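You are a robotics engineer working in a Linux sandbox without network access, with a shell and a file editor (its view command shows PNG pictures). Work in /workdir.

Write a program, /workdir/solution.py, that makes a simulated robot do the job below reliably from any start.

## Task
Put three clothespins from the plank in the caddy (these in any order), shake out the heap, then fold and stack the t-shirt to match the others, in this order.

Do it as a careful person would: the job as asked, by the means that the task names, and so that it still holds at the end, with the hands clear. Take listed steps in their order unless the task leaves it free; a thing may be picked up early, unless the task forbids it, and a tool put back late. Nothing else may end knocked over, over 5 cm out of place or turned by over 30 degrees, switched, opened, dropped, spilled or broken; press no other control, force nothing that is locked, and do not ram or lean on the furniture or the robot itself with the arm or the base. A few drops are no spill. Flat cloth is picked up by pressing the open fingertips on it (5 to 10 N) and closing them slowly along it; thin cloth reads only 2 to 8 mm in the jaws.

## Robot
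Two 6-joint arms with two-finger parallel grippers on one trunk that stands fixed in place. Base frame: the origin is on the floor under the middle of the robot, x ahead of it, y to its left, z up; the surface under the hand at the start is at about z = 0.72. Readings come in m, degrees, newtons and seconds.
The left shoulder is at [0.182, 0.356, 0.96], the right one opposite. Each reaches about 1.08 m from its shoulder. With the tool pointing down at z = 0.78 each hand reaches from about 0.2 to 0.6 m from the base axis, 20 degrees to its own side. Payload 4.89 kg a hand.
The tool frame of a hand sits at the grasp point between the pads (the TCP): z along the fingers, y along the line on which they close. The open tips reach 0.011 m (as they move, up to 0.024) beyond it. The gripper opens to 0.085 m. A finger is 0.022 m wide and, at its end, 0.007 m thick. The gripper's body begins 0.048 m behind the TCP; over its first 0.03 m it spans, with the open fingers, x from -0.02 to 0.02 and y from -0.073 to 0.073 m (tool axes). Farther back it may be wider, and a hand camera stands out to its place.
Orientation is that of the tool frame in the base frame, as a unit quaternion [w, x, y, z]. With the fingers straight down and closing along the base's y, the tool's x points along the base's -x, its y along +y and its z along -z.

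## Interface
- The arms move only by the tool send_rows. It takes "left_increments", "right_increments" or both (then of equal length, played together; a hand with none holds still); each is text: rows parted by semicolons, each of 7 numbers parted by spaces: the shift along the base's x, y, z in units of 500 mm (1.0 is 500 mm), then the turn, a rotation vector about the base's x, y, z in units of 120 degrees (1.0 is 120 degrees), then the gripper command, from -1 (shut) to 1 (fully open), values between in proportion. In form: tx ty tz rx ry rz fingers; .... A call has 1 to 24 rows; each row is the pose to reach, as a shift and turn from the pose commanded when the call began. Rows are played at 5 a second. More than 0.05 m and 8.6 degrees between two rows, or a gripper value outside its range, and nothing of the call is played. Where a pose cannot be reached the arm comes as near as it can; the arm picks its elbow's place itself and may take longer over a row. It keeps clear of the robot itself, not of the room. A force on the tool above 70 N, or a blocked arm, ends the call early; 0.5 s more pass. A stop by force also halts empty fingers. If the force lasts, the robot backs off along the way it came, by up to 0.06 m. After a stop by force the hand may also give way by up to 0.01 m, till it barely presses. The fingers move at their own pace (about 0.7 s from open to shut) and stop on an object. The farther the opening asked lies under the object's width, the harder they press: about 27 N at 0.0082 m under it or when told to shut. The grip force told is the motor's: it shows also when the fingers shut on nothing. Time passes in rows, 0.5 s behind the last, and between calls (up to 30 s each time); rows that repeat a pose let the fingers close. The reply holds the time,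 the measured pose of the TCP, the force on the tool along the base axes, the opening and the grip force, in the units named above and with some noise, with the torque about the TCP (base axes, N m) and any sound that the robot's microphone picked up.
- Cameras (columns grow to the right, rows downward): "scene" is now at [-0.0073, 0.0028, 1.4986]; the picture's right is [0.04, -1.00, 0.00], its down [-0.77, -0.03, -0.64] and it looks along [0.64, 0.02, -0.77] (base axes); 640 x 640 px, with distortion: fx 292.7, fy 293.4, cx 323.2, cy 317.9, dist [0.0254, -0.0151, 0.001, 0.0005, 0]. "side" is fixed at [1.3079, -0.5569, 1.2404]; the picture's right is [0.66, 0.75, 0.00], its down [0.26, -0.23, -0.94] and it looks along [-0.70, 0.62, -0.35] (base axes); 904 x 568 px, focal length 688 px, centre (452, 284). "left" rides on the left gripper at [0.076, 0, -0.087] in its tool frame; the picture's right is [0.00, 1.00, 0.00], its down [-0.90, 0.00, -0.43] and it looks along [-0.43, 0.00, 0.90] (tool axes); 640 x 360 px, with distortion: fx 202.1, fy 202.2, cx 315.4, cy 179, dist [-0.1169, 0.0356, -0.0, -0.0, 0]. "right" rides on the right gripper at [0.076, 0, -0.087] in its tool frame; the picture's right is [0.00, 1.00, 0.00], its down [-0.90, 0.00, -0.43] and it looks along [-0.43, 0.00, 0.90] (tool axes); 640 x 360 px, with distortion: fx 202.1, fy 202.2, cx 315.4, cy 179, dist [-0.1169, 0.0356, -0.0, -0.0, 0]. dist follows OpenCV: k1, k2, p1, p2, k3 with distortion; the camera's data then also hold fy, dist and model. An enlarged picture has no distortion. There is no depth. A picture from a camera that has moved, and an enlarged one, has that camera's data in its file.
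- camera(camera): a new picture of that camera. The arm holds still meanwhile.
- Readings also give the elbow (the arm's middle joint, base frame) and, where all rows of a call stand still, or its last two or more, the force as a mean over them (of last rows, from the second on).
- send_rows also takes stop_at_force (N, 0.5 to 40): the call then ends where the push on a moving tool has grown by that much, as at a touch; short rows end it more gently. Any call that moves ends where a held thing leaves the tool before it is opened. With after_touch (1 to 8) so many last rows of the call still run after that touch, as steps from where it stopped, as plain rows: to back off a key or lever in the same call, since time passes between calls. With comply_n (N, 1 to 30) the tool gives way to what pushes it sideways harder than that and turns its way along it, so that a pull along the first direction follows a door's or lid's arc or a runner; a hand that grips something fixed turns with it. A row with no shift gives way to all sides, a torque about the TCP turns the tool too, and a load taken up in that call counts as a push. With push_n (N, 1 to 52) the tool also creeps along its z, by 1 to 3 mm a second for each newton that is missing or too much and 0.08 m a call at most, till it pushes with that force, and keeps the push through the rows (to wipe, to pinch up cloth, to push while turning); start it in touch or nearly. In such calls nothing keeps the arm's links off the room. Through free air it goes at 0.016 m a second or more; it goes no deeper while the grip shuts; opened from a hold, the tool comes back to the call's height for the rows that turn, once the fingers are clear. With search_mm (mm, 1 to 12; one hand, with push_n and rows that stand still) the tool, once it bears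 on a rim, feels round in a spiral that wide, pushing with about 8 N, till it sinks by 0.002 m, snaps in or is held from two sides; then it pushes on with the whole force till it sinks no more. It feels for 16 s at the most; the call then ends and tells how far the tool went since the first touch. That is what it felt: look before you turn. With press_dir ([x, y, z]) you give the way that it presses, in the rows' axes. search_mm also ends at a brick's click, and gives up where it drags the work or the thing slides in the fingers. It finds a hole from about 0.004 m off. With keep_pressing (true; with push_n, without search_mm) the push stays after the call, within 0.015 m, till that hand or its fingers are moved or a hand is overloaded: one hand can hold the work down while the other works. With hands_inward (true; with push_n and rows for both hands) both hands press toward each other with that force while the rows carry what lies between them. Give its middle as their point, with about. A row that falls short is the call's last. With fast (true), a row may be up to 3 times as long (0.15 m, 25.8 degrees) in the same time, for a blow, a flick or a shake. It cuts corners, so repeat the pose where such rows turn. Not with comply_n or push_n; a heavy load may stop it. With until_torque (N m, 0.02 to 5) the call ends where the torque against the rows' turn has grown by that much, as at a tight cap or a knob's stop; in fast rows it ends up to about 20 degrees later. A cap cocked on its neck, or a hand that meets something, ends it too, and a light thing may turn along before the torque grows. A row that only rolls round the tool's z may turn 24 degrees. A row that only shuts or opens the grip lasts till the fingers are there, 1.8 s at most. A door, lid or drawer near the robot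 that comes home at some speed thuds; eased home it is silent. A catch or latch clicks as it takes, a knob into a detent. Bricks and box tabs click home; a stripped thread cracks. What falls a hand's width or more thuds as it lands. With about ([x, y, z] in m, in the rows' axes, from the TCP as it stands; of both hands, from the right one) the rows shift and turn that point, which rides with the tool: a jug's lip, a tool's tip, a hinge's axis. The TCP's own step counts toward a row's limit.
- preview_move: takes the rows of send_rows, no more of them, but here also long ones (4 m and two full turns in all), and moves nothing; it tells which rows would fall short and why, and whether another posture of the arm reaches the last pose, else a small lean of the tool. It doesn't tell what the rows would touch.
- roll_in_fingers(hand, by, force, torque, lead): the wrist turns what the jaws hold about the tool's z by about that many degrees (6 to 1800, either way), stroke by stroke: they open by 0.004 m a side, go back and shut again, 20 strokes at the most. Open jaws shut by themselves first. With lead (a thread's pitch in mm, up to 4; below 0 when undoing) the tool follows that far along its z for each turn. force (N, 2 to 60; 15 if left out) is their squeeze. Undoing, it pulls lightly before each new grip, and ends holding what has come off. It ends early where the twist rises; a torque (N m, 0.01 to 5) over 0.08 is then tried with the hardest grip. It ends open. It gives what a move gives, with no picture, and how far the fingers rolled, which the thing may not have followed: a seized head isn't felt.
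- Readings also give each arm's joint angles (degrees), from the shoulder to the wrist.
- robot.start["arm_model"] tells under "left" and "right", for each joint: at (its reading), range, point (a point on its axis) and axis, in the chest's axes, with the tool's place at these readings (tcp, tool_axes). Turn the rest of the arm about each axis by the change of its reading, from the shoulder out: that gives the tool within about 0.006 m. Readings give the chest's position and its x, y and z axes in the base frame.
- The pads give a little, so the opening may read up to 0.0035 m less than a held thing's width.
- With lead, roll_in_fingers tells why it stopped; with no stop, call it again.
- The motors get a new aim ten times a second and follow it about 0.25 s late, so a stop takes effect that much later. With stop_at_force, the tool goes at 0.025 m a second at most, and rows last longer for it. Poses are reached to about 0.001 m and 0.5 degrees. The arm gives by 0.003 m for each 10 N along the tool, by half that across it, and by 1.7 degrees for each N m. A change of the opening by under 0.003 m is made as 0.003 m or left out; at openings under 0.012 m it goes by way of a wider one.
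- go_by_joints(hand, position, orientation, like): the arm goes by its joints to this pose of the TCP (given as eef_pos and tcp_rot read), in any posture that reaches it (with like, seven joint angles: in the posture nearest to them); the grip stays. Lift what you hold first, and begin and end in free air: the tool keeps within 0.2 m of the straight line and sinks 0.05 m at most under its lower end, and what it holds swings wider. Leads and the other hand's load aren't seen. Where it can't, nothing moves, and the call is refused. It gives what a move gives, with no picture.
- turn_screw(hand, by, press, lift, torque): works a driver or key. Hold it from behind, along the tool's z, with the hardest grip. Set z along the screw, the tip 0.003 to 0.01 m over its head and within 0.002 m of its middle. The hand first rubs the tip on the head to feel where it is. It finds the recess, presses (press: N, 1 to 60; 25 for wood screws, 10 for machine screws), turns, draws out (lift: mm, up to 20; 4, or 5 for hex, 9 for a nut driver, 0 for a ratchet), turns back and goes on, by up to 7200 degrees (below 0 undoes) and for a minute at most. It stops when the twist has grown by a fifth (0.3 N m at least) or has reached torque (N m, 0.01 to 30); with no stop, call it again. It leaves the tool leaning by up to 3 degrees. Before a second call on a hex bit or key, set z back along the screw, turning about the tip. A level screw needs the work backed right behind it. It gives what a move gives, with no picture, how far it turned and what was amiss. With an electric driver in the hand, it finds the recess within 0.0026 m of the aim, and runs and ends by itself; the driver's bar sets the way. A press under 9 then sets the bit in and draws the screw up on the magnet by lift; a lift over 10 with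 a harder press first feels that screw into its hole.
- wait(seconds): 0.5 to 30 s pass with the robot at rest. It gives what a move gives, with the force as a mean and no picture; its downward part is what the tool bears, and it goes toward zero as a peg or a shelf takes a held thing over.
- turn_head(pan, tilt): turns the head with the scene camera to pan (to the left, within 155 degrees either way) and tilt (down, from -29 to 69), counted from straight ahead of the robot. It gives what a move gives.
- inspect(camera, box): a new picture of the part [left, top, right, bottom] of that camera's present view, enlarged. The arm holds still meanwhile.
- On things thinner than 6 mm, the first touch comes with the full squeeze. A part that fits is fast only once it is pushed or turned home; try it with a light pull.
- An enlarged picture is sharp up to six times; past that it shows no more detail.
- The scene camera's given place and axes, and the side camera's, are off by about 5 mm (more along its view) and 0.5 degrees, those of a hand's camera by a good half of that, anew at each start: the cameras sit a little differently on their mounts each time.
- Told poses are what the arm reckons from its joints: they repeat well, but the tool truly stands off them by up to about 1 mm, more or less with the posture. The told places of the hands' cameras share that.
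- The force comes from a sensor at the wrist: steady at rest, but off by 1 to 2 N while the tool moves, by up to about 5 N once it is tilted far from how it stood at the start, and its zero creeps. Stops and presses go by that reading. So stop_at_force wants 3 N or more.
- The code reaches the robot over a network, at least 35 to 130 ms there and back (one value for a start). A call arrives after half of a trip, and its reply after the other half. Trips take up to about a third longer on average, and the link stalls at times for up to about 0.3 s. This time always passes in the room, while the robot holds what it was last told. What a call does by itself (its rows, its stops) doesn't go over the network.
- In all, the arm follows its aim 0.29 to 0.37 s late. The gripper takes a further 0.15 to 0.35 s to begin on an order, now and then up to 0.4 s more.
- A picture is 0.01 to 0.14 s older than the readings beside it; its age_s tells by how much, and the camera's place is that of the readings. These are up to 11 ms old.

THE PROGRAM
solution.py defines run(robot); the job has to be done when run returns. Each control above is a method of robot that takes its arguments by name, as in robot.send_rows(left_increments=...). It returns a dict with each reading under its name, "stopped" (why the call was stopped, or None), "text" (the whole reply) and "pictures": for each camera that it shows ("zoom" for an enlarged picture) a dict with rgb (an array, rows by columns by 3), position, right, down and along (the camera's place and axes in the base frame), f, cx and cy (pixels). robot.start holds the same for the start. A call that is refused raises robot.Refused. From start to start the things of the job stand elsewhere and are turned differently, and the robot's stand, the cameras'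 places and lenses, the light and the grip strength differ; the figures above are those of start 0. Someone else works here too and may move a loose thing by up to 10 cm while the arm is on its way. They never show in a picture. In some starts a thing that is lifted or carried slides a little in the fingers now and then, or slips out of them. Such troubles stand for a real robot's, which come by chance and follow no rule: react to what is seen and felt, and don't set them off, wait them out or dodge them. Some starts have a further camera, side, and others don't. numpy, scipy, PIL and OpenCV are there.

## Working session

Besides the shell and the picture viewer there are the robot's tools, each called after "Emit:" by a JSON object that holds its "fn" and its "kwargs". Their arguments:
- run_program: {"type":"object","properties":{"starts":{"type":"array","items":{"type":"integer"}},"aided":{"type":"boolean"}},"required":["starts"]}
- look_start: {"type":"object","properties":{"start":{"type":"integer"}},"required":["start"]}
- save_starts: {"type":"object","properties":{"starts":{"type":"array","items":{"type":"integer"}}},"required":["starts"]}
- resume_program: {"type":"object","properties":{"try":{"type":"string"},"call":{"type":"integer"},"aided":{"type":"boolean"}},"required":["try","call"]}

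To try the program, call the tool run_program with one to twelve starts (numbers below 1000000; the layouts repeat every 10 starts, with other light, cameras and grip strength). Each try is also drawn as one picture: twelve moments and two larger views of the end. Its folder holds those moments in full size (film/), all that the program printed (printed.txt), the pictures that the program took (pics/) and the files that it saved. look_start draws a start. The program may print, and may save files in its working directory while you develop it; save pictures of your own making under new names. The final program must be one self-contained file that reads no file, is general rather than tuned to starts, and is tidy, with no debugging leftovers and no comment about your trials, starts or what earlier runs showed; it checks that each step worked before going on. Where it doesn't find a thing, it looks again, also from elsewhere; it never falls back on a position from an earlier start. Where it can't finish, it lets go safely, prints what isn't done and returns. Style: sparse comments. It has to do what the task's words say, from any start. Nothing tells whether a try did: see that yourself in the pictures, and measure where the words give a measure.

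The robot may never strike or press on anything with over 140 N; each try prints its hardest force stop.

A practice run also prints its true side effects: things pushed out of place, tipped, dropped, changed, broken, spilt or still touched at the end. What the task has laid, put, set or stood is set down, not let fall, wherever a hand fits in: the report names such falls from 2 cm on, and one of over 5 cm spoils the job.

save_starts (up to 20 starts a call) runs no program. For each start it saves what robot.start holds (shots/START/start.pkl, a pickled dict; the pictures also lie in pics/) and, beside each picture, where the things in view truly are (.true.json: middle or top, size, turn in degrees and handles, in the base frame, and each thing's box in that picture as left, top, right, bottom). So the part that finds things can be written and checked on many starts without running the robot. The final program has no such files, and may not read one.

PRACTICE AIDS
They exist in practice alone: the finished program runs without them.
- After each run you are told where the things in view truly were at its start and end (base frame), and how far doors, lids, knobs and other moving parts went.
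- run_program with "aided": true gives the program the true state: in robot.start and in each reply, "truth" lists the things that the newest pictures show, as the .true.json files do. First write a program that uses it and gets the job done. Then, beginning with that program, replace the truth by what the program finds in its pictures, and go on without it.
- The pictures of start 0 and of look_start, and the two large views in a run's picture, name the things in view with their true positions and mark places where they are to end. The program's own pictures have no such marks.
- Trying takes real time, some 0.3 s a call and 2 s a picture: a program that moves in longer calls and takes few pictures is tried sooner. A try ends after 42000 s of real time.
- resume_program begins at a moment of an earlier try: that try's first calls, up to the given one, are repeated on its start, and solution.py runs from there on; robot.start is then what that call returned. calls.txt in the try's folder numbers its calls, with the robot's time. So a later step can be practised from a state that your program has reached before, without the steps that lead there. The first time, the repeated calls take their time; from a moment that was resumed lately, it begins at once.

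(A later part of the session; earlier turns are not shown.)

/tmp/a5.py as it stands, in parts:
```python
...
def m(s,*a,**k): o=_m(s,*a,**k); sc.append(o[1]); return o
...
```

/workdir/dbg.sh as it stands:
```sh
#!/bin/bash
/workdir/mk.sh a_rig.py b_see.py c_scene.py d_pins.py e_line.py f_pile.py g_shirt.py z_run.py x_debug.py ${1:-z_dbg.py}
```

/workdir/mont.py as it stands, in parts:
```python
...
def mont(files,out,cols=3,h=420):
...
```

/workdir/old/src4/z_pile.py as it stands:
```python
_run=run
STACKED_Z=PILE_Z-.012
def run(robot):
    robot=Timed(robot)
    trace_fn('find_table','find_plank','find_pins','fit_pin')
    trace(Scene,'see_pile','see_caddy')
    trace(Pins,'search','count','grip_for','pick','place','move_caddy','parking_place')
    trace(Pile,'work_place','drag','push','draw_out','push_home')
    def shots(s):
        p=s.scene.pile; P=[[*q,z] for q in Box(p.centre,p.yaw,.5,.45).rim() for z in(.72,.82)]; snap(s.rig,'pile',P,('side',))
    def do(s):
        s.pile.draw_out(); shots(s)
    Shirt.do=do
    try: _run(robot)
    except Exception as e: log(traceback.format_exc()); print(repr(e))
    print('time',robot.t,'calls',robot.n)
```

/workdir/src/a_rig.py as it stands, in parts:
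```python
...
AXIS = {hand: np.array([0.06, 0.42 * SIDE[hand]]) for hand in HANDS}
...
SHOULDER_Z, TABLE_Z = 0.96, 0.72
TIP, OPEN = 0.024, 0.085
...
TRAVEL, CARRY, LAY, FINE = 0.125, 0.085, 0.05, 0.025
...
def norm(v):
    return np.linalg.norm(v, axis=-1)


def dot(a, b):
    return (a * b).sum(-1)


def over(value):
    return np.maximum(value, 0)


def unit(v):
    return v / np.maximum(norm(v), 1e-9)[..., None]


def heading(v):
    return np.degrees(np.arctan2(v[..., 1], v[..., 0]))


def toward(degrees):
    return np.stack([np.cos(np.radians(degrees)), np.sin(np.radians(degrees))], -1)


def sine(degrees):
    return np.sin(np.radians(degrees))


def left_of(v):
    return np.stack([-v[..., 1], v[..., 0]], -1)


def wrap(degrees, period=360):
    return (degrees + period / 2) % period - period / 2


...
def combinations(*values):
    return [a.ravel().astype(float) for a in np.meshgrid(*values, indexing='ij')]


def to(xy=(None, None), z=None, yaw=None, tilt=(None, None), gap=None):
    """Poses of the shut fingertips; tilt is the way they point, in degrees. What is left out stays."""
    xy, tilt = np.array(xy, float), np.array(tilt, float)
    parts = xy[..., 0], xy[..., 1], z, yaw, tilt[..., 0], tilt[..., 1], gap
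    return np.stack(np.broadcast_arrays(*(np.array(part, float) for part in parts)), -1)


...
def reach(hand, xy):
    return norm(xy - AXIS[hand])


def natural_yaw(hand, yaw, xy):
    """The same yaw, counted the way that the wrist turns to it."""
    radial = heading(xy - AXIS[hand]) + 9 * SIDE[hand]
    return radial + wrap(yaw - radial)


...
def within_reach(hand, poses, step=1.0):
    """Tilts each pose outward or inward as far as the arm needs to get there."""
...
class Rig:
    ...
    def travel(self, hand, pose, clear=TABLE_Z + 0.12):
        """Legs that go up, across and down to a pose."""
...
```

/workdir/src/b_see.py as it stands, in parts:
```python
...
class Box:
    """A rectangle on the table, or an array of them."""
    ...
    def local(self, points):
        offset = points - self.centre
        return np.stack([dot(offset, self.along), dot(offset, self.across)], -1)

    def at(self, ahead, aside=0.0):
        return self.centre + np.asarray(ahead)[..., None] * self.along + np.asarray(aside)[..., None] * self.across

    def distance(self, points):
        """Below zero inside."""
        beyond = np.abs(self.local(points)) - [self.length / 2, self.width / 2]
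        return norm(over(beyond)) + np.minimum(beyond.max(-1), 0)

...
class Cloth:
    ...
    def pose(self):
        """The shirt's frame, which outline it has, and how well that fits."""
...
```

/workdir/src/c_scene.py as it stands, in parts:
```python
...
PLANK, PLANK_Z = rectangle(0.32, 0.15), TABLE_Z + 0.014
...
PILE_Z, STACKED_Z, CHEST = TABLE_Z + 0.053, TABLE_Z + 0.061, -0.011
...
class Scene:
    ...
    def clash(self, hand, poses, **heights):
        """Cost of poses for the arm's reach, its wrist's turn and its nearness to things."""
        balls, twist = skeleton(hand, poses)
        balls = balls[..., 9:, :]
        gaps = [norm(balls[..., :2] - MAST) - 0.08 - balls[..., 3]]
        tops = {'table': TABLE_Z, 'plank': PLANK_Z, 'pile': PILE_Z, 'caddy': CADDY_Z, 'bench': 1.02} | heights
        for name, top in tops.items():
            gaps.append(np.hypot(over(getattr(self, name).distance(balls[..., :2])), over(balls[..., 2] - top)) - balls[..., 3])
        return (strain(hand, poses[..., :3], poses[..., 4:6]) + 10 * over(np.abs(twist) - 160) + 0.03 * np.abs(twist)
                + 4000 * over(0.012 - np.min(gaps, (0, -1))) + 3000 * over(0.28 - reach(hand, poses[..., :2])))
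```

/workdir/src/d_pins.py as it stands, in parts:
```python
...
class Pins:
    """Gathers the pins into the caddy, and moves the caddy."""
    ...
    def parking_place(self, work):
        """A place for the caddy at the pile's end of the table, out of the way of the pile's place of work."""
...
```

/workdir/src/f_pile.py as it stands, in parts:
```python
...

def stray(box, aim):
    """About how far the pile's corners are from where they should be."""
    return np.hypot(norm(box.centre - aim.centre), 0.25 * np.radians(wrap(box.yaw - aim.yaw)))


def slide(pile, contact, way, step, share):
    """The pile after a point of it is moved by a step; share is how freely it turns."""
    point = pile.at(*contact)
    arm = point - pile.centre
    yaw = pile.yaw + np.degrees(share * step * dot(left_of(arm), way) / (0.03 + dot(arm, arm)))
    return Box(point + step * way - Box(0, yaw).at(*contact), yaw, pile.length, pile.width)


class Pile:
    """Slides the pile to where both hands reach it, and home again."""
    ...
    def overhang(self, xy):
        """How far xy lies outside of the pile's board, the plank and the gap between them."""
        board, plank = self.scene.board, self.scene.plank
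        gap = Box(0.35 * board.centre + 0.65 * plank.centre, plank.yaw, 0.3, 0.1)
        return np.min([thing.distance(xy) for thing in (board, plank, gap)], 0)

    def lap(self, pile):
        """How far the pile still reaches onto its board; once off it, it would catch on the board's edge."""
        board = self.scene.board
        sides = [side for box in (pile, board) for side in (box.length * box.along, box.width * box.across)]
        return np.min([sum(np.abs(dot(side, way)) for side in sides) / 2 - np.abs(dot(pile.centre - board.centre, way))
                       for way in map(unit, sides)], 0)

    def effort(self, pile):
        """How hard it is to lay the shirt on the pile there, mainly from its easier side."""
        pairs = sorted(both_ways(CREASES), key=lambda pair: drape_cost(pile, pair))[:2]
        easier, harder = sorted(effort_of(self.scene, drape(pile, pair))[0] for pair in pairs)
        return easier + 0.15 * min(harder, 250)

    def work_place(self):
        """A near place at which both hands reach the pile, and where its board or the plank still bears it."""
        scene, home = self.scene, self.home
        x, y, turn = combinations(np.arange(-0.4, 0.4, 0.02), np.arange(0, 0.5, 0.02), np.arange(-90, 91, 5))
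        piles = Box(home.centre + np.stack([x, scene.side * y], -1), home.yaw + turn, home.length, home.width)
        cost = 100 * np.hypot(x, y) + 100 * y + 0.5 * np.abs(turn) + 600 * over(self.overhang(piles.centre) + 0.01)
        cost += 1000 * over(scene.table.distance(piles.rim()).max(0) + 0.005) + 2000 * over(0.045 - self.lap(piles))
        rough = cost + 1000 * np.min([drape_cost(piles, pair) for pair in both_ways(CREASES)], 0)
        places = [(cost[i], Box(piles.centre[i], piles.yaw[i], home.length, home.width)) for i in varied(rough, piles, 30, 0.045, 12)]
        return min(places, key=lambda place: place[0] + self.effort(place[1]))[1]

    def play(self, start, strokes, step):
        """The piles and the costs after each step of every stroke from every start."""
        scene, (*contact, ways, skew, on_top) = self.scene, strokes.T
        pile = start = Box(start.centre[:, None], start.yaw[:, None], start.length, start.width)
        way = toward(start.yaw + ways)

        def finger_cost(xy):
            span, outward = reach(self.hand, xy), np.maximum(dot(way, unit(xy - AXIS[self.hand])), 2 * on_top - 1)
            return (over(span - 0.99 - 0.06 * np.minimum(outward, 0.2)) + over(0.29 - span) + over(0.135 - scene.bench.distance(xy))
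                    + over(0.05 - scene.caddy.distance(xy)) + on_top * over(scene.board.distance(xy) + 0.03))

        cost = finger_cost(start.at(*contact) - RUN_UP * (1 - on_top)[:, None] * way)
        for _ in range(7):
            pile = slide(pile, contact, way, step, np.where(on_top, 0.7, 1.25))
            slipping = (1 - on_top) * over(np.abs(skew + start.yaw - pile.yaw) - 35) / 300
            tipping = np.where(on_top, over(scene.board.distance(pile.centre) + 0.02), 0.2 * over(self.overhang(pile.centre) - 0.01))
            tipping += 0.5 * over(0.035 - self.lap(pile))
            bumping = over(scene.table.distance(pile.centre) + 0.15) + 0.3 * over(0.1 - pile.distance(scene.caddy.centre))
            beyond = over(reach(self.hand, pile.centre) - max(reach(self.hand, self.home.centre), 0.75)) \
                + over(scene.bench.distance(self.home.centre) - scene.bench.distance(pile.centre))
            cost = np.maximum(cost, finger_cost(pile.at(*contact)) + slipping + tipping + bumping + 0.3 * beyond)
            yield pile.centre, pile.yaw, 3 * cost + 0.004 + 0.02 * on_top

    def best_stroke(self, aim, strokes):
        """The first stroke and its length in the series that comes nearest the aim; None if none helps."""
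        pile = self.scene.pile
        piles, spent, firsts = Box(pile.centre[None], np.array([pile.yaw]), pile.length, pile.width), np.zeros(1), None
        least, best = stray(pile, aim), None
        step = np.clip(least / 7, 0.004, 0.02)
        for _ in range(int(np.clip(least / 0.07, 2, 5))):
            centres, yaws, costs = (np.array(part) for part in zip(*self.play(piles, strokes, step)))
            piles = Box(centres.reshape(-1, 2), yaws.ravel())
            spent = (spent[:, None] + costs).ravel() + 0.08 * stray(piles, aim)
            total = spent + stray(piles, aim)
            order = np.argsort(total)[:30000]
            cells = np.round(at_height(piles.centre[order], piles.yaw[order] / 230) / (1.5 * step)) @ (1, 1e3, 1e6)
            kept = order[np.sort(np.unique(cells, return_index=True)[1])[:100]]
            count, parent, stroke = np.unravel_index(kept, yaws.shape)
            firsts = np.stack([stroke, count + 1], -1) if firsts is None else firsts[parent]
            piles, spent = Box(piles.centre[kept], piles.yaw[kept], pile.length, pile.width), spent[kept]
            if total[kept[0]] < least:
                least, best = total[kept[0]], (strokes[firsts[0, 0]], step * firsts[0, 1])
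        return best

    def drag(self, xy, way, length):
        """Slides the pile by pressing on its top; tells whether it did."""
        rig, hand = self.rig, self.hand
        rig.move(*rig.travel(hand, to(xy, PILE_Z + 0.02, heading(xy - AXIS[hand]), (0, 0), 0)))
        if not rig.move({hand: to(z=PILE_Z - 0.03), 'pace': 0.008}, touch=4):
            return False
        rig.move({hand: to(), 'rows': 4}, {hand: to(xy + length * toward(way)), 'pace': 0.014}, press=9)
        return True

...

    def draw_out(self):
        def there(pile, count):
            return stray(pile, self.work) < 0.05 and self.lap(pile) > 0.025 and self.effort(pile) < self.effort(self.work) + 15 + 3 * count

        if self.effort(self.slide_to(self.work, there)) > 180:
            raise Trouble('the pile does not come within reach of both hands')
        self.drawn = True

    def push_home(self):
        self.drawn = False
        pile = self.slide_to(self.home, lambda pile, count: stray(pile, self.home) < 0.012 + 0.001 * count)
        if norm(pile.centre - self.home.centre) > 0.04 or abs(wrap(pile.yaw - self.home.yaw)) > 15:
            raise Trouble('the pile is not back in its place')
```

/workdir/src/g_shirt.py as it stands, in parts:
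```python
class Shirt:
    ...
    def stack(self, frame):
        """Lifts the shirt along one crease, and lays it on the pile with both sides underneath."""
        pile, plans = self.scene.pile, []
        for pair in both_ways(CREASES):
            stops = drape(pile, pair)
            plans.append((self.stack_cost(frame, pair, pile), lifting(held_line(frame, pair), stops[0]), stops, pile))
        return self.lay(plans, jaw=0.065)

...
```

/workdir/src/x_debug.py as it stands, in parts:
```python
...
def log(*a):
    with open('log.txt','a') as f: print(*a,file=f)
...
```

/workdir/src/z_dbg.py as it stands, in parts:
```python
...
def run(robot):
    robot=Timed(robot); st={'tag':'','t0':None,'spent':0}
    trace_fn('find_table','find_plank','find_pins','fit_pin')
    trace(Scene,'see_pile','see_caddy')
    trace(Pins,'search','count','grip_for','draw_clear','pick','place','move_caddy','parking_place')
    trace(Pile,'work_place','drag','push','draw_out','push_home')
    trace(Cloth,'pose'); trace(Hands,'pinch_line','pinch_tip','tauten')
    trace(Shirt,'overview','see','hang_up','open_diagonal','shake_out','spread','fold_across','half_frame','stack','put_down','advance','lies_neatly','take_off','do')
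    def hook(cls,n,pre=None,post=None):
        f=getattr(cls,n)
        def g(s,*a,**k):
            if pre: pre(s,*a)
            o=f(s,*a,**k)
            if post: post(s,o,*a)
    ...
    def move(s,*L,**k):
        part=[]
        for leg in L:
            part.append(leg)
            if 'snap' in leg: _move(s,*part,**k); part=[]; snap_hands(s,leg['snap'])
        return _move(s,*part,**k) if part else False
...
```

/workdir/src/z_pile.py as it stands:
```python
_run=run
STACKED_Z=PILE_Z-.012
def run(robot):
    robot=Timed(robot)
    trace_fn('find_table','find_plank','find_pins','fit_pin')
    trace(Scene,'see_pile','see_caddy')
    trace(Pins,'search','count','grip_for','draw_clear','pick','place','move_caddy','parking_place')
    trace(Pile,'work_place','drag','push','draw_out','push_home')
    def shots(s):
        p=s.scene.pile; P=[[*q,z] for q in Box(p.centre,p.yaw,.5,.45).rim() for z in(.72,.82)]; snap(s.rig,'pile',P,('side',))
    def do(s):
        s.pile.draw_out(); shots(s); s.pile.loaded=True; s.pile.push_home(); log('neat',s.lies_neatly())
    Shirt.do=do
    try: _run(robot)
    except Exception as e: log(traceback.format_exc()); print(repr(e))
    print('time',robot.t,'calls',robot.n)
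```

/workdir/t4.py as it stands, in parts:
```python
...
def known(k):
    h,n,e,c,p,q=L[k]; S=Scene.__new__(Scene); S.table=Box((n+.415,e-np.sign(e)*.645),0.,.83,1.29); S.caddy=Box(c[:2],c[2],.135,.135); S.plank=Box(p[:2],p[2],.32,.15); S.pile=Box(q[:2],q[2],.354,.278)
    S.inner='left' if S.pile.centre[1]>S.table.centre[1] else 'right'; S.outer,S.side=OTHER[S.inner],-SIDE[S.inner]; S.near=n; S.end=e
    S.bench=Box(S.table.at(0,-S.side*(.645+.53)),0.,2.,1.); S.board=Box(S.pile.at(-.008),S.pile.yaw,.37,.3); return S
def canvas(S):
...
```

```bash
cd /workdir && mkdir -p old/src5 && cp src/* old/src5/ 2>/dev/null; python3 - <<'EOF'
import re
p='src/f_pile.py'; s=open(p).read()
s=s.replace(s[:s.index('def stray')],'''# Strokes in the pile's frame: the point touched, the way into the pile, how far the stroke is off that way, and whether it is on top.
EDGES = [(ahead, side * 0.146, -90 * side) for ahead in (-0.09, -0.045, 0, 0.06, 0.12) for side in (1, -1)] \\
    + [(ahead, share * most, way) for ahead, most, way in ((-0.186, 0.06, 0), (0.182, 0.085, 180)) for share in (-1, -0.5, 0, 0.5, 1)]
PUSHES = np.array([(*edge, skew, 0) for edge in EDGES for skew in (-22, 0, 22)], float)
DRAGS = np.stack(combinations((-0.08, 0, 0.1), (-0.07, 0, 0.07), np.arange(0, 360, 30), 0, 1), -1)
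RUN_UP = 0.04


''')
s=s.replace('''def slide(pile, contact, way, step, share):
    """The pile after a point of it is moved by a step; share is how freely it turns."""
    point = pile.at(*contact)
    arm = point - pile.centre
    yaw = pile.yaw + np.degrees(share * step * dot(left_of(arm), way) / (0.03 + dot(arm, arm)))
''','''def slide(pile, contact, way, step, on_top=0):
    """The pile after a point of it is moved by a step."""
    point = pile.at(*contact)
    arm = point - pile.centre
    yaw = pile.yaw + np.degrees((1.6 - 0.9 * on_top) * step * dot(left_of(arm), way) / (0.03 + dot(arm, arm)))
''')
s=s.replace("2000 * over(0.045 - self.lap(piles))\n","2000 * over(0.06 - self.lap(piles))\n        cost += 300 * over(0.0035 * np.abs(turn) - np.hypot(x, y))\n")
a=s.index('    def play('); b=s.index('    def best_stroke')
s=s[:a]+'''    def play(self, start, strokes, step):
        """The piles and the costs after each step of every stroke from every start."""
        scene, (*contact, inwards, skew, on_top) = self.scene, strokes.T
        pile = start = Box(start.centre[:, None], start.yaw[:, None], start.length, start.width)
        way = toward(start.yaw + inwards + skew)

        def finger_cost(xy):
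            span, outward = reach(self.hand, xy), np.maximum(dot(way, unit(xy - AXIS[self.hand])), 2 * on_top - 1)
            return (over(span - 0.98 - 0.06 * np.minimum(outward, 0.2)) + over(0.29 - span) + over(0.135 - scene.bench.distance(xy))
                    + over(0.08 - scene.caddy.distance(xy)) + on_top * over(scene.board.distance(xy) + 0.03))

        cost = finger_cost(start.at(*contact) - RUN_UP * (1 - on_top)[:, None] * toward(start.yaw + inwards))
        for _ in range(7):
            pile = slide(pile, contact, way, step, on_top)
            slipping = (1 - on_top) * over(np.abs(skew + start.yaw - pile.yaw) - 40) / 300
            tipping = np.where(on_top, over(scene.board.distance(pile.centre) + 0.02), 0.2 * over(self.overhang(pile.centre) - 0.01))
            tipping += 1.5 * over(0.05 - self.lap(pile))
            bumping = over(scene.table.distance(pile.centre) + 0.15) + 0.3 * over(0.1 - pile.distance(scene.caddy.centre))
            beyond = over(reach(self.hand, pile.centre) - max(reach(self.hand, self.home.centre), 0.75)) \\
                + over(scene.bench.distance(self.home.centre) - scene.bench.distance(pile.centre))
            cost = np.maximum(cost, finger_cost(pile.at(*contact)) + slipping + tipping + bumping + 0.3 * beyond)
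            yield pile.centre, pile.yaw, 3 * cost + 0.004 + 0.02 * on_top

'''+s[b:]
s=s.replace("step = np.clip(least / 7, 0.004, 0.02)","step = np.clip(least / 7, 0.004, 0.025)")
s=s.replace("+ 0.08 * stray(piles, aim)\n","+ 0.05 * stray(piles, aim) + 0.0003 * np.abs(wrap(piles.yaw - aim.yaw))\n")
a=s.index('    def drag('); b=s.index('    def draw_out')
s=s[:a]+'''    def drag(self, path):
        """Slides the pile by pressing on its top; tells whether it did."""
        rig, hand = self.rig, self.hand
        rig.move(*rig.travel(hand, to(path[0], PILE_Z + 0.02, heading(path[0] - AXIS[hand]), (0, 0), 0)))
        if not rig.move({hand: to(z=PILE_Z - 0.03), 'pace': 0.008}, touch=4):
            return False
        rig.move({hand: to(), 'rows': 4}, {hand: to(path[-1]), 'pace': 0.014}, press=9)
        return True

    def pushing_poses(self, path, yaws):
        """The spread fingers turn with the edge, keep over the plank and the board, and lean away from what lies on top."""
        scene, hand = self.scene, self.hand
        path = np.vstack([path[0] - RUN_UP * toward(yaws[0]), path - 0.011 * toward(yaws)])
        edge = Box(path, np.append(yaws[0], yaws))
        tilt = 8 * self.loaded * edge.along
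        roll = np.abs(sine(dot(within_reach(hand, to(path, PLANK_Z, 0, tilt))[:, 4:6], edge.across)))
        gap = np.clip(0.016 / (roll.max() + 1e-3) - 0.007, 0.035, OPEN)
        room = np.min([thing.distance(edge.at(0, side * gap / 2)) for thing in (scene.plank, scene.board) for side in (1, -1)], 0)
        level = np.maximum.accumulate(np.interp(room, (0.03, 0.05), (PLANK_Z, TABLE_Z)))
        z = level + 0.007 + roll * (gap / 2 + 0.004) - 0.012 * (gap / OPEN) ** 2.5
        options = [to(path, z, natural_yaw(hand, yaws[0] + flip, path[0]) + edge.yaw - yaws[0], tilt, gap) for flip in (0, 180)]
        return min(((scene.clash(hand, within_reach(hand, poses), pile=0).max(), poses) for poses in options), key=lambda option: option[0])

    def push(self, path, yaws):
        """Slides the pile by its edge; tells whether it did."""
        rig, hand = self.rig, self.hand
        cost, poses = self.pushing_poses(path, yaws)
        if cost > 60:
            return False
        rig.move(*rig.travel(hand, poses[0] + [0, 0, 0.09, 0, 0, 0, 0], PILE_Z + 0.09))
        if rig.move({hand: poses[0], 'pace': 0.01}, touch=4):
            return False
        jammed = rig.move(*({hand: pose} for pose in poses[1:]), touch=11)
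        back = rig.pose[hand][:2] - 0.025 * toward(yaws[0] + rig.pose[hand][3] - poses[0, 3])
        rig.move({hand: to(back, max(rig.pose[hand][2], PLANK_Z) + 0.004), 'pace': FINE}, {hand: to(z=PILE_Z + 0.09), 'pace': LAY})
        return not jammed

    def stroke(self, contact, inwards, skew, on_top, length):
        piles, count = [self.scene.pile], int(length / 0.015) + 1
        for _ in range(count):
            piles.append(slide(piles[-1], contact, toward(piles[0].yaw + inwards + skew), length / count, on_top))
        path = np.array([pile.at(*contact) for pile in piles])
        done = self.drag(path) if on_top else self.push(path, np.array([pile.yaw for pile in piles]) + inwards)
        self.scene.pile = piles[-1 if done else 0]
        return done

    def slide_to(self, aim, there):
        """Stroke by stroke, with a look after each, until there(pile, strokes so far)."""
        scene = self.scene
        strokes = usual = PUSHES if self.loaded else np.vstack([PUSHES, DRAGS])
        for count in itertools.count():
            pile = scene.see_pile(z=STACKED_Z) if self.loaded else scene.see_pile()
            best = count < 16 and not there(pile, count) and self.best_stroke(aim, strokes)
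            if not best:
                return pile
            (ahead, aside, *how), length = best
            strokes = usual if self.stroke((ahead, aside), *how, length) else strokes[norm(strokes[:, :2] - (ahead, aside)) > 0.01]

'''+s[b:]
s=s.replace("self.lap(pile) > 0.025","self.lap(pile) > 0.04")
open(p,'w').write(s)
p='src/c_scene.py'; s=open(p).read(); s=s.replace("'bench': 1.02","'bench': 0.94"); open(p,'w').write(s)
EOF
cat > /tmp/b2.py <<'EOF'
import sys; sys.path.insert(0,'/workdir')
from t4 import *
ims=[]; rng=np.random.default_rng(int(sys.argv[1]))
for k in map(int,sys.argv[2:] or range(10)):
    S=known(k); t0=time.time(); P=Pile(None,S); W=P.work; N=Pins(None,S)
    S.caddy=Box(N.parking_place(W),S.caddy.yaw,.135,.135)
    print(k,'work',W.centre,W.yaw,'effort %.0f'%P.effort(W),'over %.3f lap %.3f'%(P.overhang(W.centre),P.lap(W)),'%.1fs'%(time.time()-t0))
    true=[S.pile]
    def see_pile(z=0): S.pile=Box(true[0].centre+rng.normal(0,.002,2),true[0].yaw+rng.normal(0,.5),.354,.278); return S.pile
    S.see_pile=see_pile
    def f(path,yaws=None):
        top=yaws is None; x=''
        if not top:
            c,poses=P.pushing_poses(path,yaws); x=' g%.0f'%(poses[0,6]*1000)
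            if c>60: log.append('REFUSED(%.0f)'%c); return False
        p=true[0]; c=p.local(path[0]); length=norm(path[-1]-path[0]); w=unit(path[-1]-path[0]); u=rng.uniform(-.2,.2) if top else rng.normal(0,.25*(1.2-poses[0,6]/OPEN))
        for i in range(10): p=slide(p,c,w,length/10,top+u); laps.append(P.lap(p))
        true[0]=p=Box(p.centre+rng.normal(0,.04*length,2),p.yaw,p.length,p.width); box(p,(180,180,255))
        cv2.arrowedLine(im,tuple(map(int,px(path[0]))),tuple(map(int,px(path[-1]))),(0,160,0) if top else (255,0,0),2)
        log.append('%s%.2f(R%.2f%s)'%('T' if top else 'e',length,reach(S.inner,path).max(),x)); return True
    P.drag=P.push=f
    for fn,aim in ((P.draw_out,W),(lambda:(setattr(P,"loaded",True),P.push_home()),P.home)):
        im,px,box=canvas(S); box(aim,(0,0,255),2); box(S.caddy,(255,0,0)); log=[]; laps=[1]; t0=time.time()
        try: fn()
        except Trouble as e: log.append(str(e))
        print('   ',' '.join(log),'stray %.3f'%stray(true[0],aim),'lap %.3f'%min(laps),'eff %.0f'%(P.effort(true[0]) if aim is W else 0),'%.1fs'%(time.time()-t0)); ims.append(im)
mont(ims,'v/m.jpg',4,300)
EOF
python3 /tmp/b2.py 1
```

```text
0 work [0.753 0.372] 49.0 effort 58 over -0.012 lap 0.060 3.6s
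    T0.15(R0.86) e0.15(R0.90 g85) e0.17(R0.91 g85) e0.18(R0.86 g85) e0.04(R0.51 g85) e0.02(R0.76 g85) stray 0.010 lap 0.053 eff 50 3.4s
    e0.18(R0.76 g85) e0.15(R0.60 g85) e0.14(R0.73 g85) e0.05(R0.91 g85) stray 0.003 lap 0.066 eff 0 0.8s
1 work [0.718 0.372] 55.0 effort 24 over -0.023 lap 0.155 4.1s
    T0.18(R0.74) e0.15(R0.88 g85) e0.06(R0.51 g85) stray 0.033 lap 0.137 eff 27 1.9s
    e0.15(R0.61 g85) e0.17(R0.82 g85) e0.05(R0.86 g85) e0.03(R0.71 g85) stray 0.006 lap 0.143 eff 0 0.6s
2 work [0.751 0.133] 34.0 effort 20 over -0.037 lap 0.246 4.3s
    T0.15(R0.79) e0.09(R0.58 g85) stray 0.010 lap 0.244 eff 21 1.0s
    e0.10(R0.65 g85) e0.09(R0.87 g85) e0.03(R0.62 g85) stray 0.008 lap 0.240 eff 0 0.3s
3 work [ 0.648 -0.51 ] 108.0 effort 38 over -0.057 lap 0.065 4.6s
    T0.13(R0.53) e0.18(R0.51 g85) e0.18(R0.57 g85) e0.07(R0.79 g85) stray 0.017 lap 0.072 eff 43 2.9s
    e0.18(R0.69 g85) e0.17(R0.49 g85) e0.06(R0.44 g85) e0.04(R0.50 g85) e0.02(R0.51 g85) stray 0.008 lap 0.082 eff 0 0.9s
4 work [0.745 0.323] 46.0 effort 24 over -0.043 lap 0.107 4.1s
    T0.18(R0.81) e0.07(R0.96 g50) e0.18(R0.90 g85) stray 0.026 lap 0.106 eff 25 2.0s
    e0.17(R0.65 g85) e0.18(R0.82 g85) e0.06(R0.79 g85) e0.02(R0.87 g85) stray 0.001 lap 0.108 eff 0 0.7s
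5 work [0.71 0.35] 50.0 effort 23 over -0.020 lap 0.060 4.2s
    T0.17(R0.84) e0.15(R0.83 g85) e0.17(R0.93 g79) e0.15(R0.78 g85) stray 0.023 lap 0.056 eff 24 2.4s
    e0.17(R0.59 g85) e0.17(R0.68 g85) e0.09(R0.87 g85) e0.02(R0.82 g85) e0.02(R0.78 g85) stray 0.005 lap 0.070 eff 0 0.8s
6 work [ 0.574 -0.58 ] 111.0 effort 96 over -0.041 lap 0.066 4.2s
    T0.15(R0.62) e0.12(R0.62 g85) e0.17(R0.46 g85) e0.07(R0.77 g85) stray 0.015 lap 0.076 eff 117 2.7s
    e0.18(R0.63 g85) e0.17(R0.43 g85) e0.10(R0.47 g85) stray 0.012 lap 0.092 eff 0 0.6s
7 work [0.68 0.34] 47.0 effort 23 over -0.022 lap 0.239 4.2s
    T0.15(R0.70) e0.14(R0.88 g85) e0.09(R0.81 g85) stray 0.044 lap 0.185 eff 22 1.5s
    e0.17(R0.55 g85) e0.07(R0.74 g85) e0.04(R0.59 g85) stray 0.009 lap 0.213 eff 0 0.4s
8 work [0.737 0.39 ] 51.0 effort 60 over -0.038 lap 0.054 4.2s
    T0.17(R0.93) e0.18(R0.71 g85) e0.07(R0.89 g85) e0.18(R0.89 g85) e0.03(R0.86 g85) e0.01(R0.78 g85) stray 0.005 lap 0.050 eff 54 3.7s
    e0.18(R0.62 g85) e0.18(R0.84 g85) e0.08(R0.82 g85) e0.03(R0.82 g85) stray 0.007 lap 0.067 eff 0 0.7s
9 work [0.732 0.361] 53.0 effort 24 over -0.036 lap 0.147 4.1s
    T0.15(R0.70) e0.17(R0.87 g85) stray 0.046 lap 0.167 eff 26 1.5s
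    e0.17(R0.61 g85) e0.15(R0.80 g85) stray 0.027 lap 0.177 eff 0 0.4s
```

View /workdir/v/m.jpg

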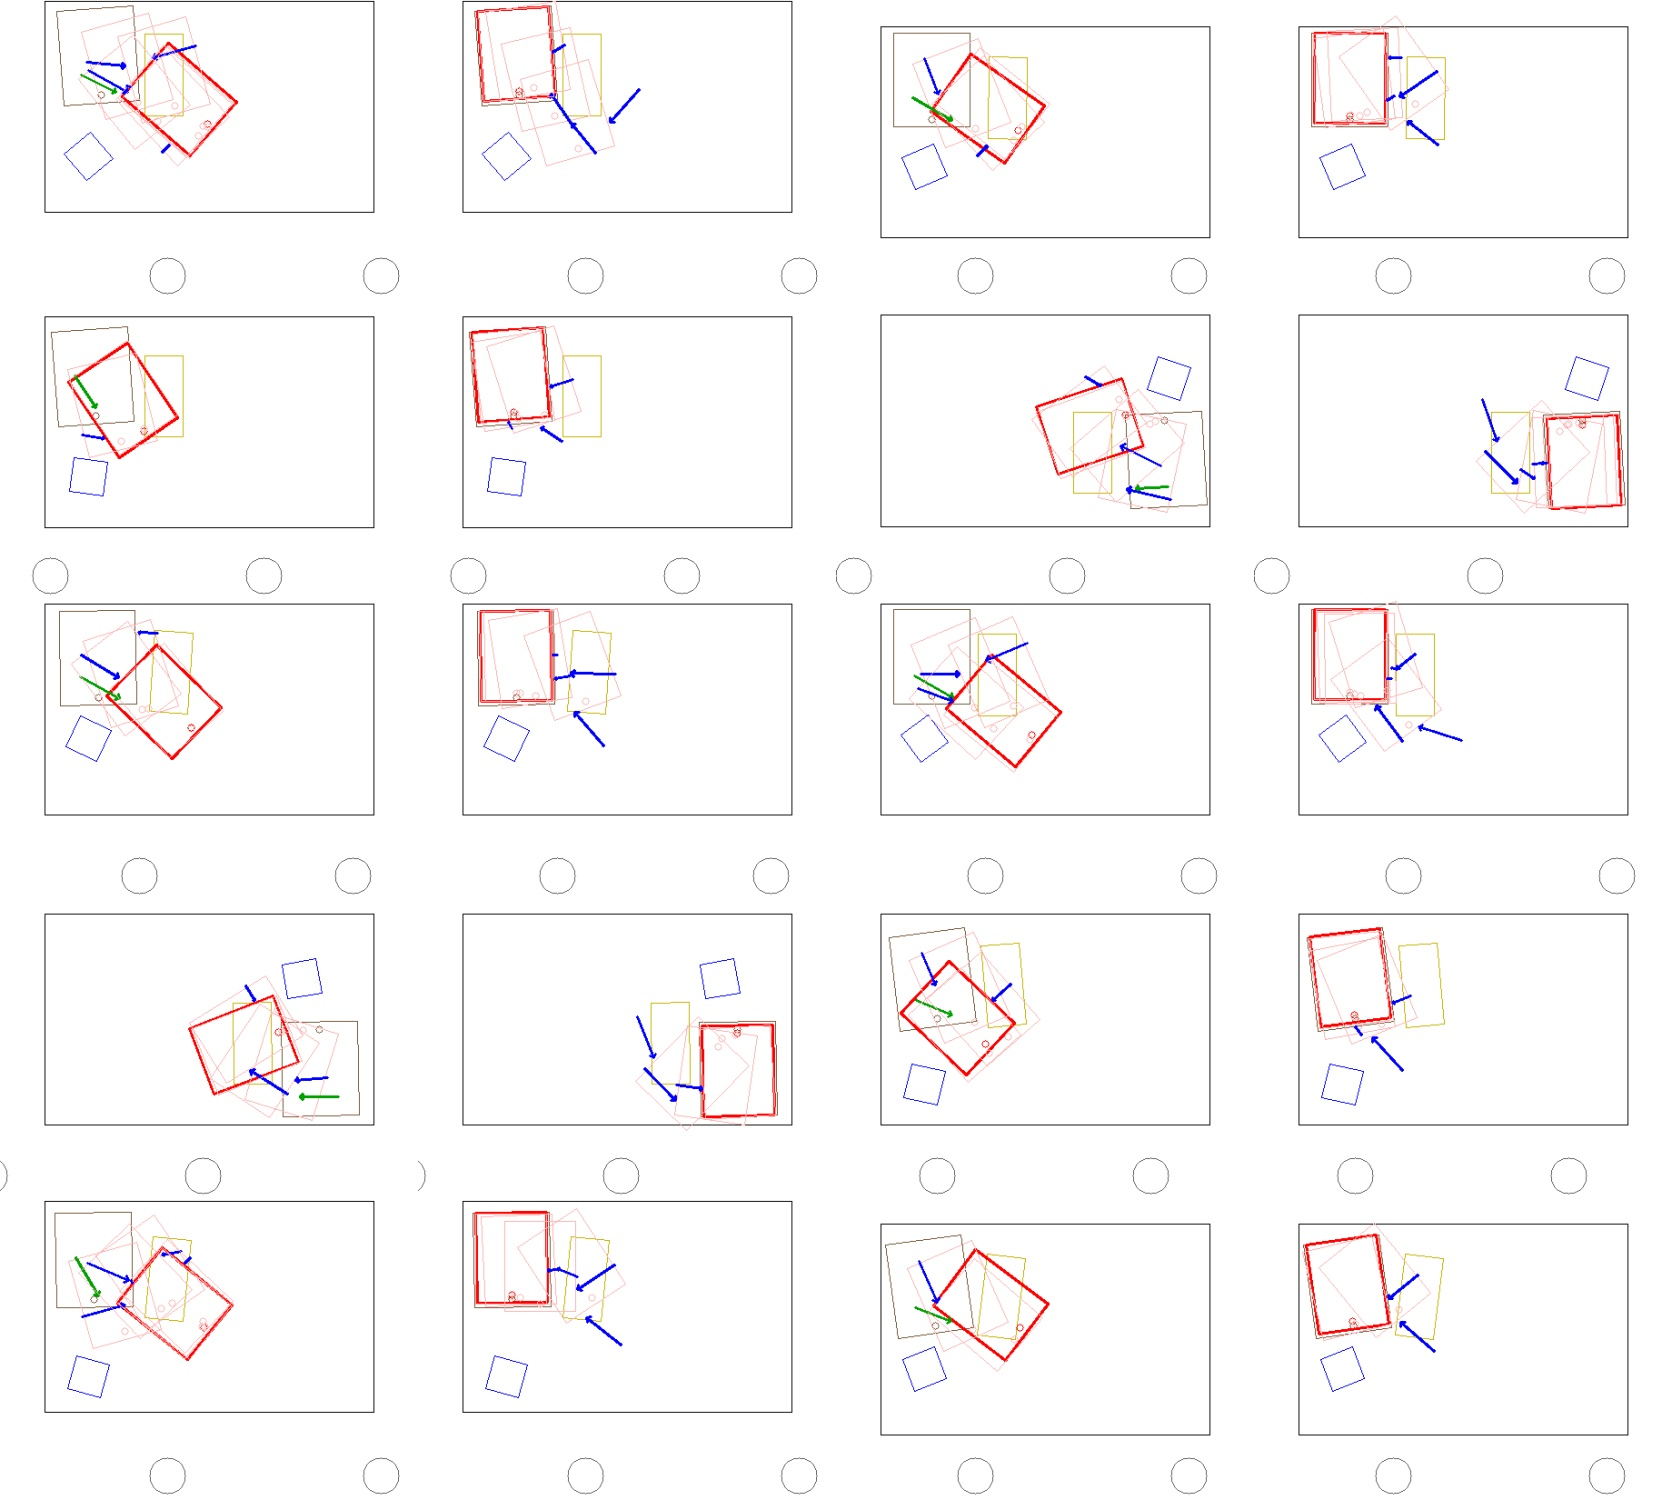

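```bash
cd /workdir && sed -i "s/trace(Pile,'work_place','drag','push','draw_out','push_home')/trace(Pile,'work_place','stroke','pushing_poses','draw_out','push_home')/" src/z_pile.py src/z_dbg.py && ./dbg.sh z_pile.py && sed -n 1,200p mock4.py | head -80; python3 -c "import ast;ast.parse(open('solution.py').read())"; cat /tmp/a2.py /tmp/a6.py
```

```text
import sys,os; sys.path.insert(0,'/workdir')
import t4,mock,numpy as np
def go(k):
    m=mock.load(); R=mock.Mock(k); K=t4.known(k); B=m.Box; st={'stage':'heap','poly':np.array(t4.L[k][0])+m.toward(np.arange(0,360,40))*.14,'chest':None}; plans={}
    def init(s,rig):
        s.__dict__.update({n:B(v.centre,v.yaw,v.length,v.width) if hasattr(v,'yaw') else v for n,v in K.__dict__.items()}); s.rig=rig; s.clear(m.HANDS)
    m.Scene.__init__=init
    def see_pile(s,*a,**k): s.look(s.inner,s.pile.centre,.44); return s.pile
    def see_caddy(s,**k): s.look(s.inner,s.caddy.centre,.2); return s.caddy
    m.Scene.see_pile,m.Scene.see_caddy=see_pile,see_caddy
    m.Pins.search=m.Pins.gather=lambda s,*a:None; m.Pins.count=lambda s:3
    mv=m.Rig.move
    def move(s,*L,**kw):
        o=mv(s,*L,**kw); return o or (R.tag=='drag' and 'touch' in kw)
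    m.Rig.move=move
    def see(sh,pictures,z=0):
        S,rig=sh.scene,sh.rig; c=m.Cloth.__new__(m.Cloth); c.grid=g=sh.grid; s=R.tag; pose=rig.pose; pl=st['poly']; c.chest=st['chest']
        if s=='hang_up' and rig.holds(S.outer):
            w=m.unit(pose[S.outer][4:6]); e=pose[S.outer][:2]; pl=np.array([e-.47*w,e-.2*w+.08*m.left_of(w),e-.2*w-.08*m.left_of(w)])
        if s=='open_diagonal':
            a=pose[S.inner][:2]; pl=np.array([a,a+[0,S.side*.7],a+[.44,S.side*.3]]); c.chest=B(a,0.) if k%2 else None
        c.mask=m.inward(pl,g.xy)>0; c.points=g.xy[c.mask]; return c
    m.Shirt.see=see
    for cls,n in [(m.Shirt,n) for n in ('hang_up','open_diagonal','fold_across','spread','stack')]+[(m.Pile,'drag'),(m.Pile,'push'),(m.Pins,'move_caddy')]:
        def mk(f,n):
            def g(*a): R.tag=n; return f(*a)
            return g
        setattr(cls,n,mk(getattr(cls,n),n))
    lay=m.Shirt.lay
    def lay_(s,plans,shape=None,jaw=None):
        o=lay(s,plans,shape,jaw)
        if o and shape is not None:
            f=min((p[3] for p in plans),key=lambda f:m.norm(f.at(.13 if shape is m.SHIRT else .02)-s.spot)); st.update(poly=f.at(*shape.T),chest=f); R.tag='flat'
        return o
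    m.Shirt.lay=lay_
    ta=m.Hands.tauten; m.Hands.tauten=lambda s,line,z,most: ta(s,line,z,.7 if most>.72 else .5)
    m.run(R)
os.makedirs('/tmp/mock',exist_ok=True); os.chdir('/tmp/mock')
for k in sys.argv[1:]:
    os.system('rm -f /tmp/mock/*'); print('start',k); go(int(k)); os.system("grep -c '^< best_stroke' log.txt; grep -A30 Traceback log.txt")
exec(open('/workdir/an.py').read())
rows=[]; what=sys.argv[2]; N=int(sys.argv[3])
for k in sys.argv[4:]:
    run='%s_start%s'%(sys.argv[1],k); ev=events(run); S=known(int(k)%10)
    i=[j for j,(n,l) in enumerate(ev) if l.startswith('> '+what)]
    if not i: continue
    i=i[0]; ims=[]; last=None
    C=Box(S.pile.centre+[-.11*(1 if S.side<0 else -.3),S.side*.16],0.,.76,.84); g=Grid(C,.003)
    def px(xy): return np.round((np.array([C.length/2,C.width/2])-C.local(np.array(xy)))/.003)[...,::-1].astype(np.int32)
    for n,l in ev[i+1:]:
        if l.startswith(('> overview','> move_caddy','> put_down')): break
        if ' came ' in l: last=n
        if l.startswith(('< see_pile','! see_pile')):
            im=g.warp(picn(run,last),PILE_Z-.012).astype(np.uint8)[::-1,::-1,::-1].copy()
            if l[0]=='<': cv2.polylines(im,[px(pbox(l).at(*PILE.T))],True,(0,255,0),1)
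            ims.append(label(im,k))
        if l.startswith(('> push (','> drag (')):
            v=list(map(float,re.findall(r'-?\d+\.\d*',l)[:4])); cv2.arrowedLine(ims[-1],tuple(map(int,px(v[:2]))),tuple(map(int,px(v[:2]+v[3]*toward(v[2])))),(255,0,0) if 'push' in l else (0,200,0),2)
    rows+=(ims+[ims[0]*0]*N)[:N]
mont(rows,'v/m.jpg',N,200 if N<10 else 170)
exec(open('/workdir/an.py').read())
rows=[]
for a in sys.argv[2:]:
    k,r=a.split(':'); r=list(map(int,r.split(',')))
    run='%s_start%s'%(sys.argv[1],k); ev=events(run); S=known(int(k)%10)
    i=[j for j,(n,l) in enumerate(ev) if l.startswith('> draw_out')][0]; ims=[]; last=None
    C=Box(S.pile.centre+[-.11*(1 if S.side<0 else -.7),S.side*.16],0.,.7,.8); c=.0015; g=Grid(C,c)
    def px(xy): return np.round((np.array([C.length/2,C.width/2])-C.local(np.array(xy)))/c)[...,::-1].astype(np.int32)
    for n,l in ev[i+1:]:
        if l.startswith(('> overview','> move_caddy','> put_down')): break
        if ' came ' in l: last=n
        if l.startswith(('< see_pile','! see_pile')):
            im=g.warp(picn(run,last),PLANK_Z).astype(np.uint8)[::-1,::-1,::-1].copy()
            for B in (S.board,S.plank): cv2.polylines(im,[px(B.rim()[[0,1,3,2]])],True,(255,255,0),1)
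            ims.append(label(im,'%s %d'%(k,len(ims))))
        if l.startswith(('> push (','> drag (')):
            v=list(map(float,re.findall(r'-?\d+\.\d*',l)[:4])); cv2.arrowedLine(ims[-1],tuple(map(int,px(v[:2]))),tuple(map(int,px(v[:2]+v[3]*toward(v[2])))),(255,0,0) if 'push' in l else (0,200,0),2)
    rows+=[ims[j] for j in r]
mont(rows,'v/m.jpg',4,440)
```

```bash
cd /workdir && ./dbg.sh && time python3 mock4.py 2 3 2>&1 | tail -12; grep -n "stroke\|pushing" /tmp/mock/log.txt | head -8; grep -A8 "> stroke" /tmp/mock/log.txt | sed -n 9,24p | cut -c1-200; ./dbg.sh z_pile.py
```

```text
        call 30 open_diagonal {'mast left': (0.08)}
        call 31 open_diagonal {'mast left': (0.08), 'clear': ((0.033), 5, 1, 4)}
The pins are in the caddy and the shirt is on its pile.
time 188.80000000000004 calls 132
start 3
        call 66 stack {'mast left': (0.08)}
        call 249 stack {'mast left': (0.07)}
        call 250 stack {'mast left': (0.07)}
        call 251 stack {'mast left': (0.07), 'clear': ((0.033), 6, 1, 3)}
        call 252 stack {'mast left': (0.07), 'clear': ((0.035), 6, 1, 1)}
Not done: folding and stacking the shirt (the shirt lies untidily on the pile)
time 632.3999999999996 calls 439
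138:> stroke ((0.100, 0.000), 270.000, 0.000, 1.000, 0.125) 
142:< stroke True
147:> stroke ((0.120, 0.146), -90.000, 0.000, 0.000, 0.175) 
148:> pushing_poses (arr(13, 2), [80.55  78.108 75.543 72.852 70.035 67.092 64.027 60.842 57.542 54.134 50.626 47.029 43.353]) 
149:< pushing_poses (2.386, arr(14, 7))
154:< stroke True
159:> stroke ((-0.045, 0.146), -90.000, 22.000, 0.000, 0.175) 
160:> pushing_poses (arr(13, 2), [43.353 43.028 42.682 42.312 41.918 41.497 41.049 40.57  40.06  39.517 38.937 38.319 37.661]) 
< see_pile Box([ 0.5   -0.707] 170.5 0.354 0.278)
> stroke ((0.120, 0.146), -90.000, 0.000, 0.000, 0.175) 
> pushing_poses (arr(13, 2), [80.55  78.108 75.543 72.852 70.035 67.092 64.027 60.842 57.542 54.134 50.626 47.029 43.353]) 
< pushing_poses (2.386, arr(14, 7))
  [71 send w0 t104.5+1.7] rows 5 r [ 0.351 -0.871  0.843] F[0. 0. 0.] g0.0850/0
  [72 send w0 t106.2+2.5] rows 9 r [ 0.351 -0.871  0.753] F[0. 0. 0.] g0.0850/0
  [73 send w0 t108.7+3.3] rows 13 r [ 0.379 -0.666  0.753] F[0. 0. 0.] g0.0850/0
  [74 send w0 t112.0+1.7] rows 5 r [ 0.36  -0.683  0.887] F[0. 0. 0.] g0.0850/0
< stroke True
> see_pile () 
--
> stroke ((-0.045, 0.146), -90.000, 22.000, 0.000, 0.175) 
> pushing_poses (arr(13, 2), [43.353 43.028 42.682 42.312 41.918 41.497 41.049 40.57  40.06  39.517 38.937 38.319 37.661]) 
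< pushing_poses (3.010, arr(14, 7))
  [77 send w0 t115.6+1.7] rows 5 r [ 0.471 -0.806  0.843] F[0. 0. 0.] g0.0850/0
  [78 send w0 t117.3+2.5] rows 9 r [ 0.471 -0.806  0.753] F[0. 0. 0.] g0.0850/0
real	0m42.163s
user	0m40.155s
sys	0m2.143s
```

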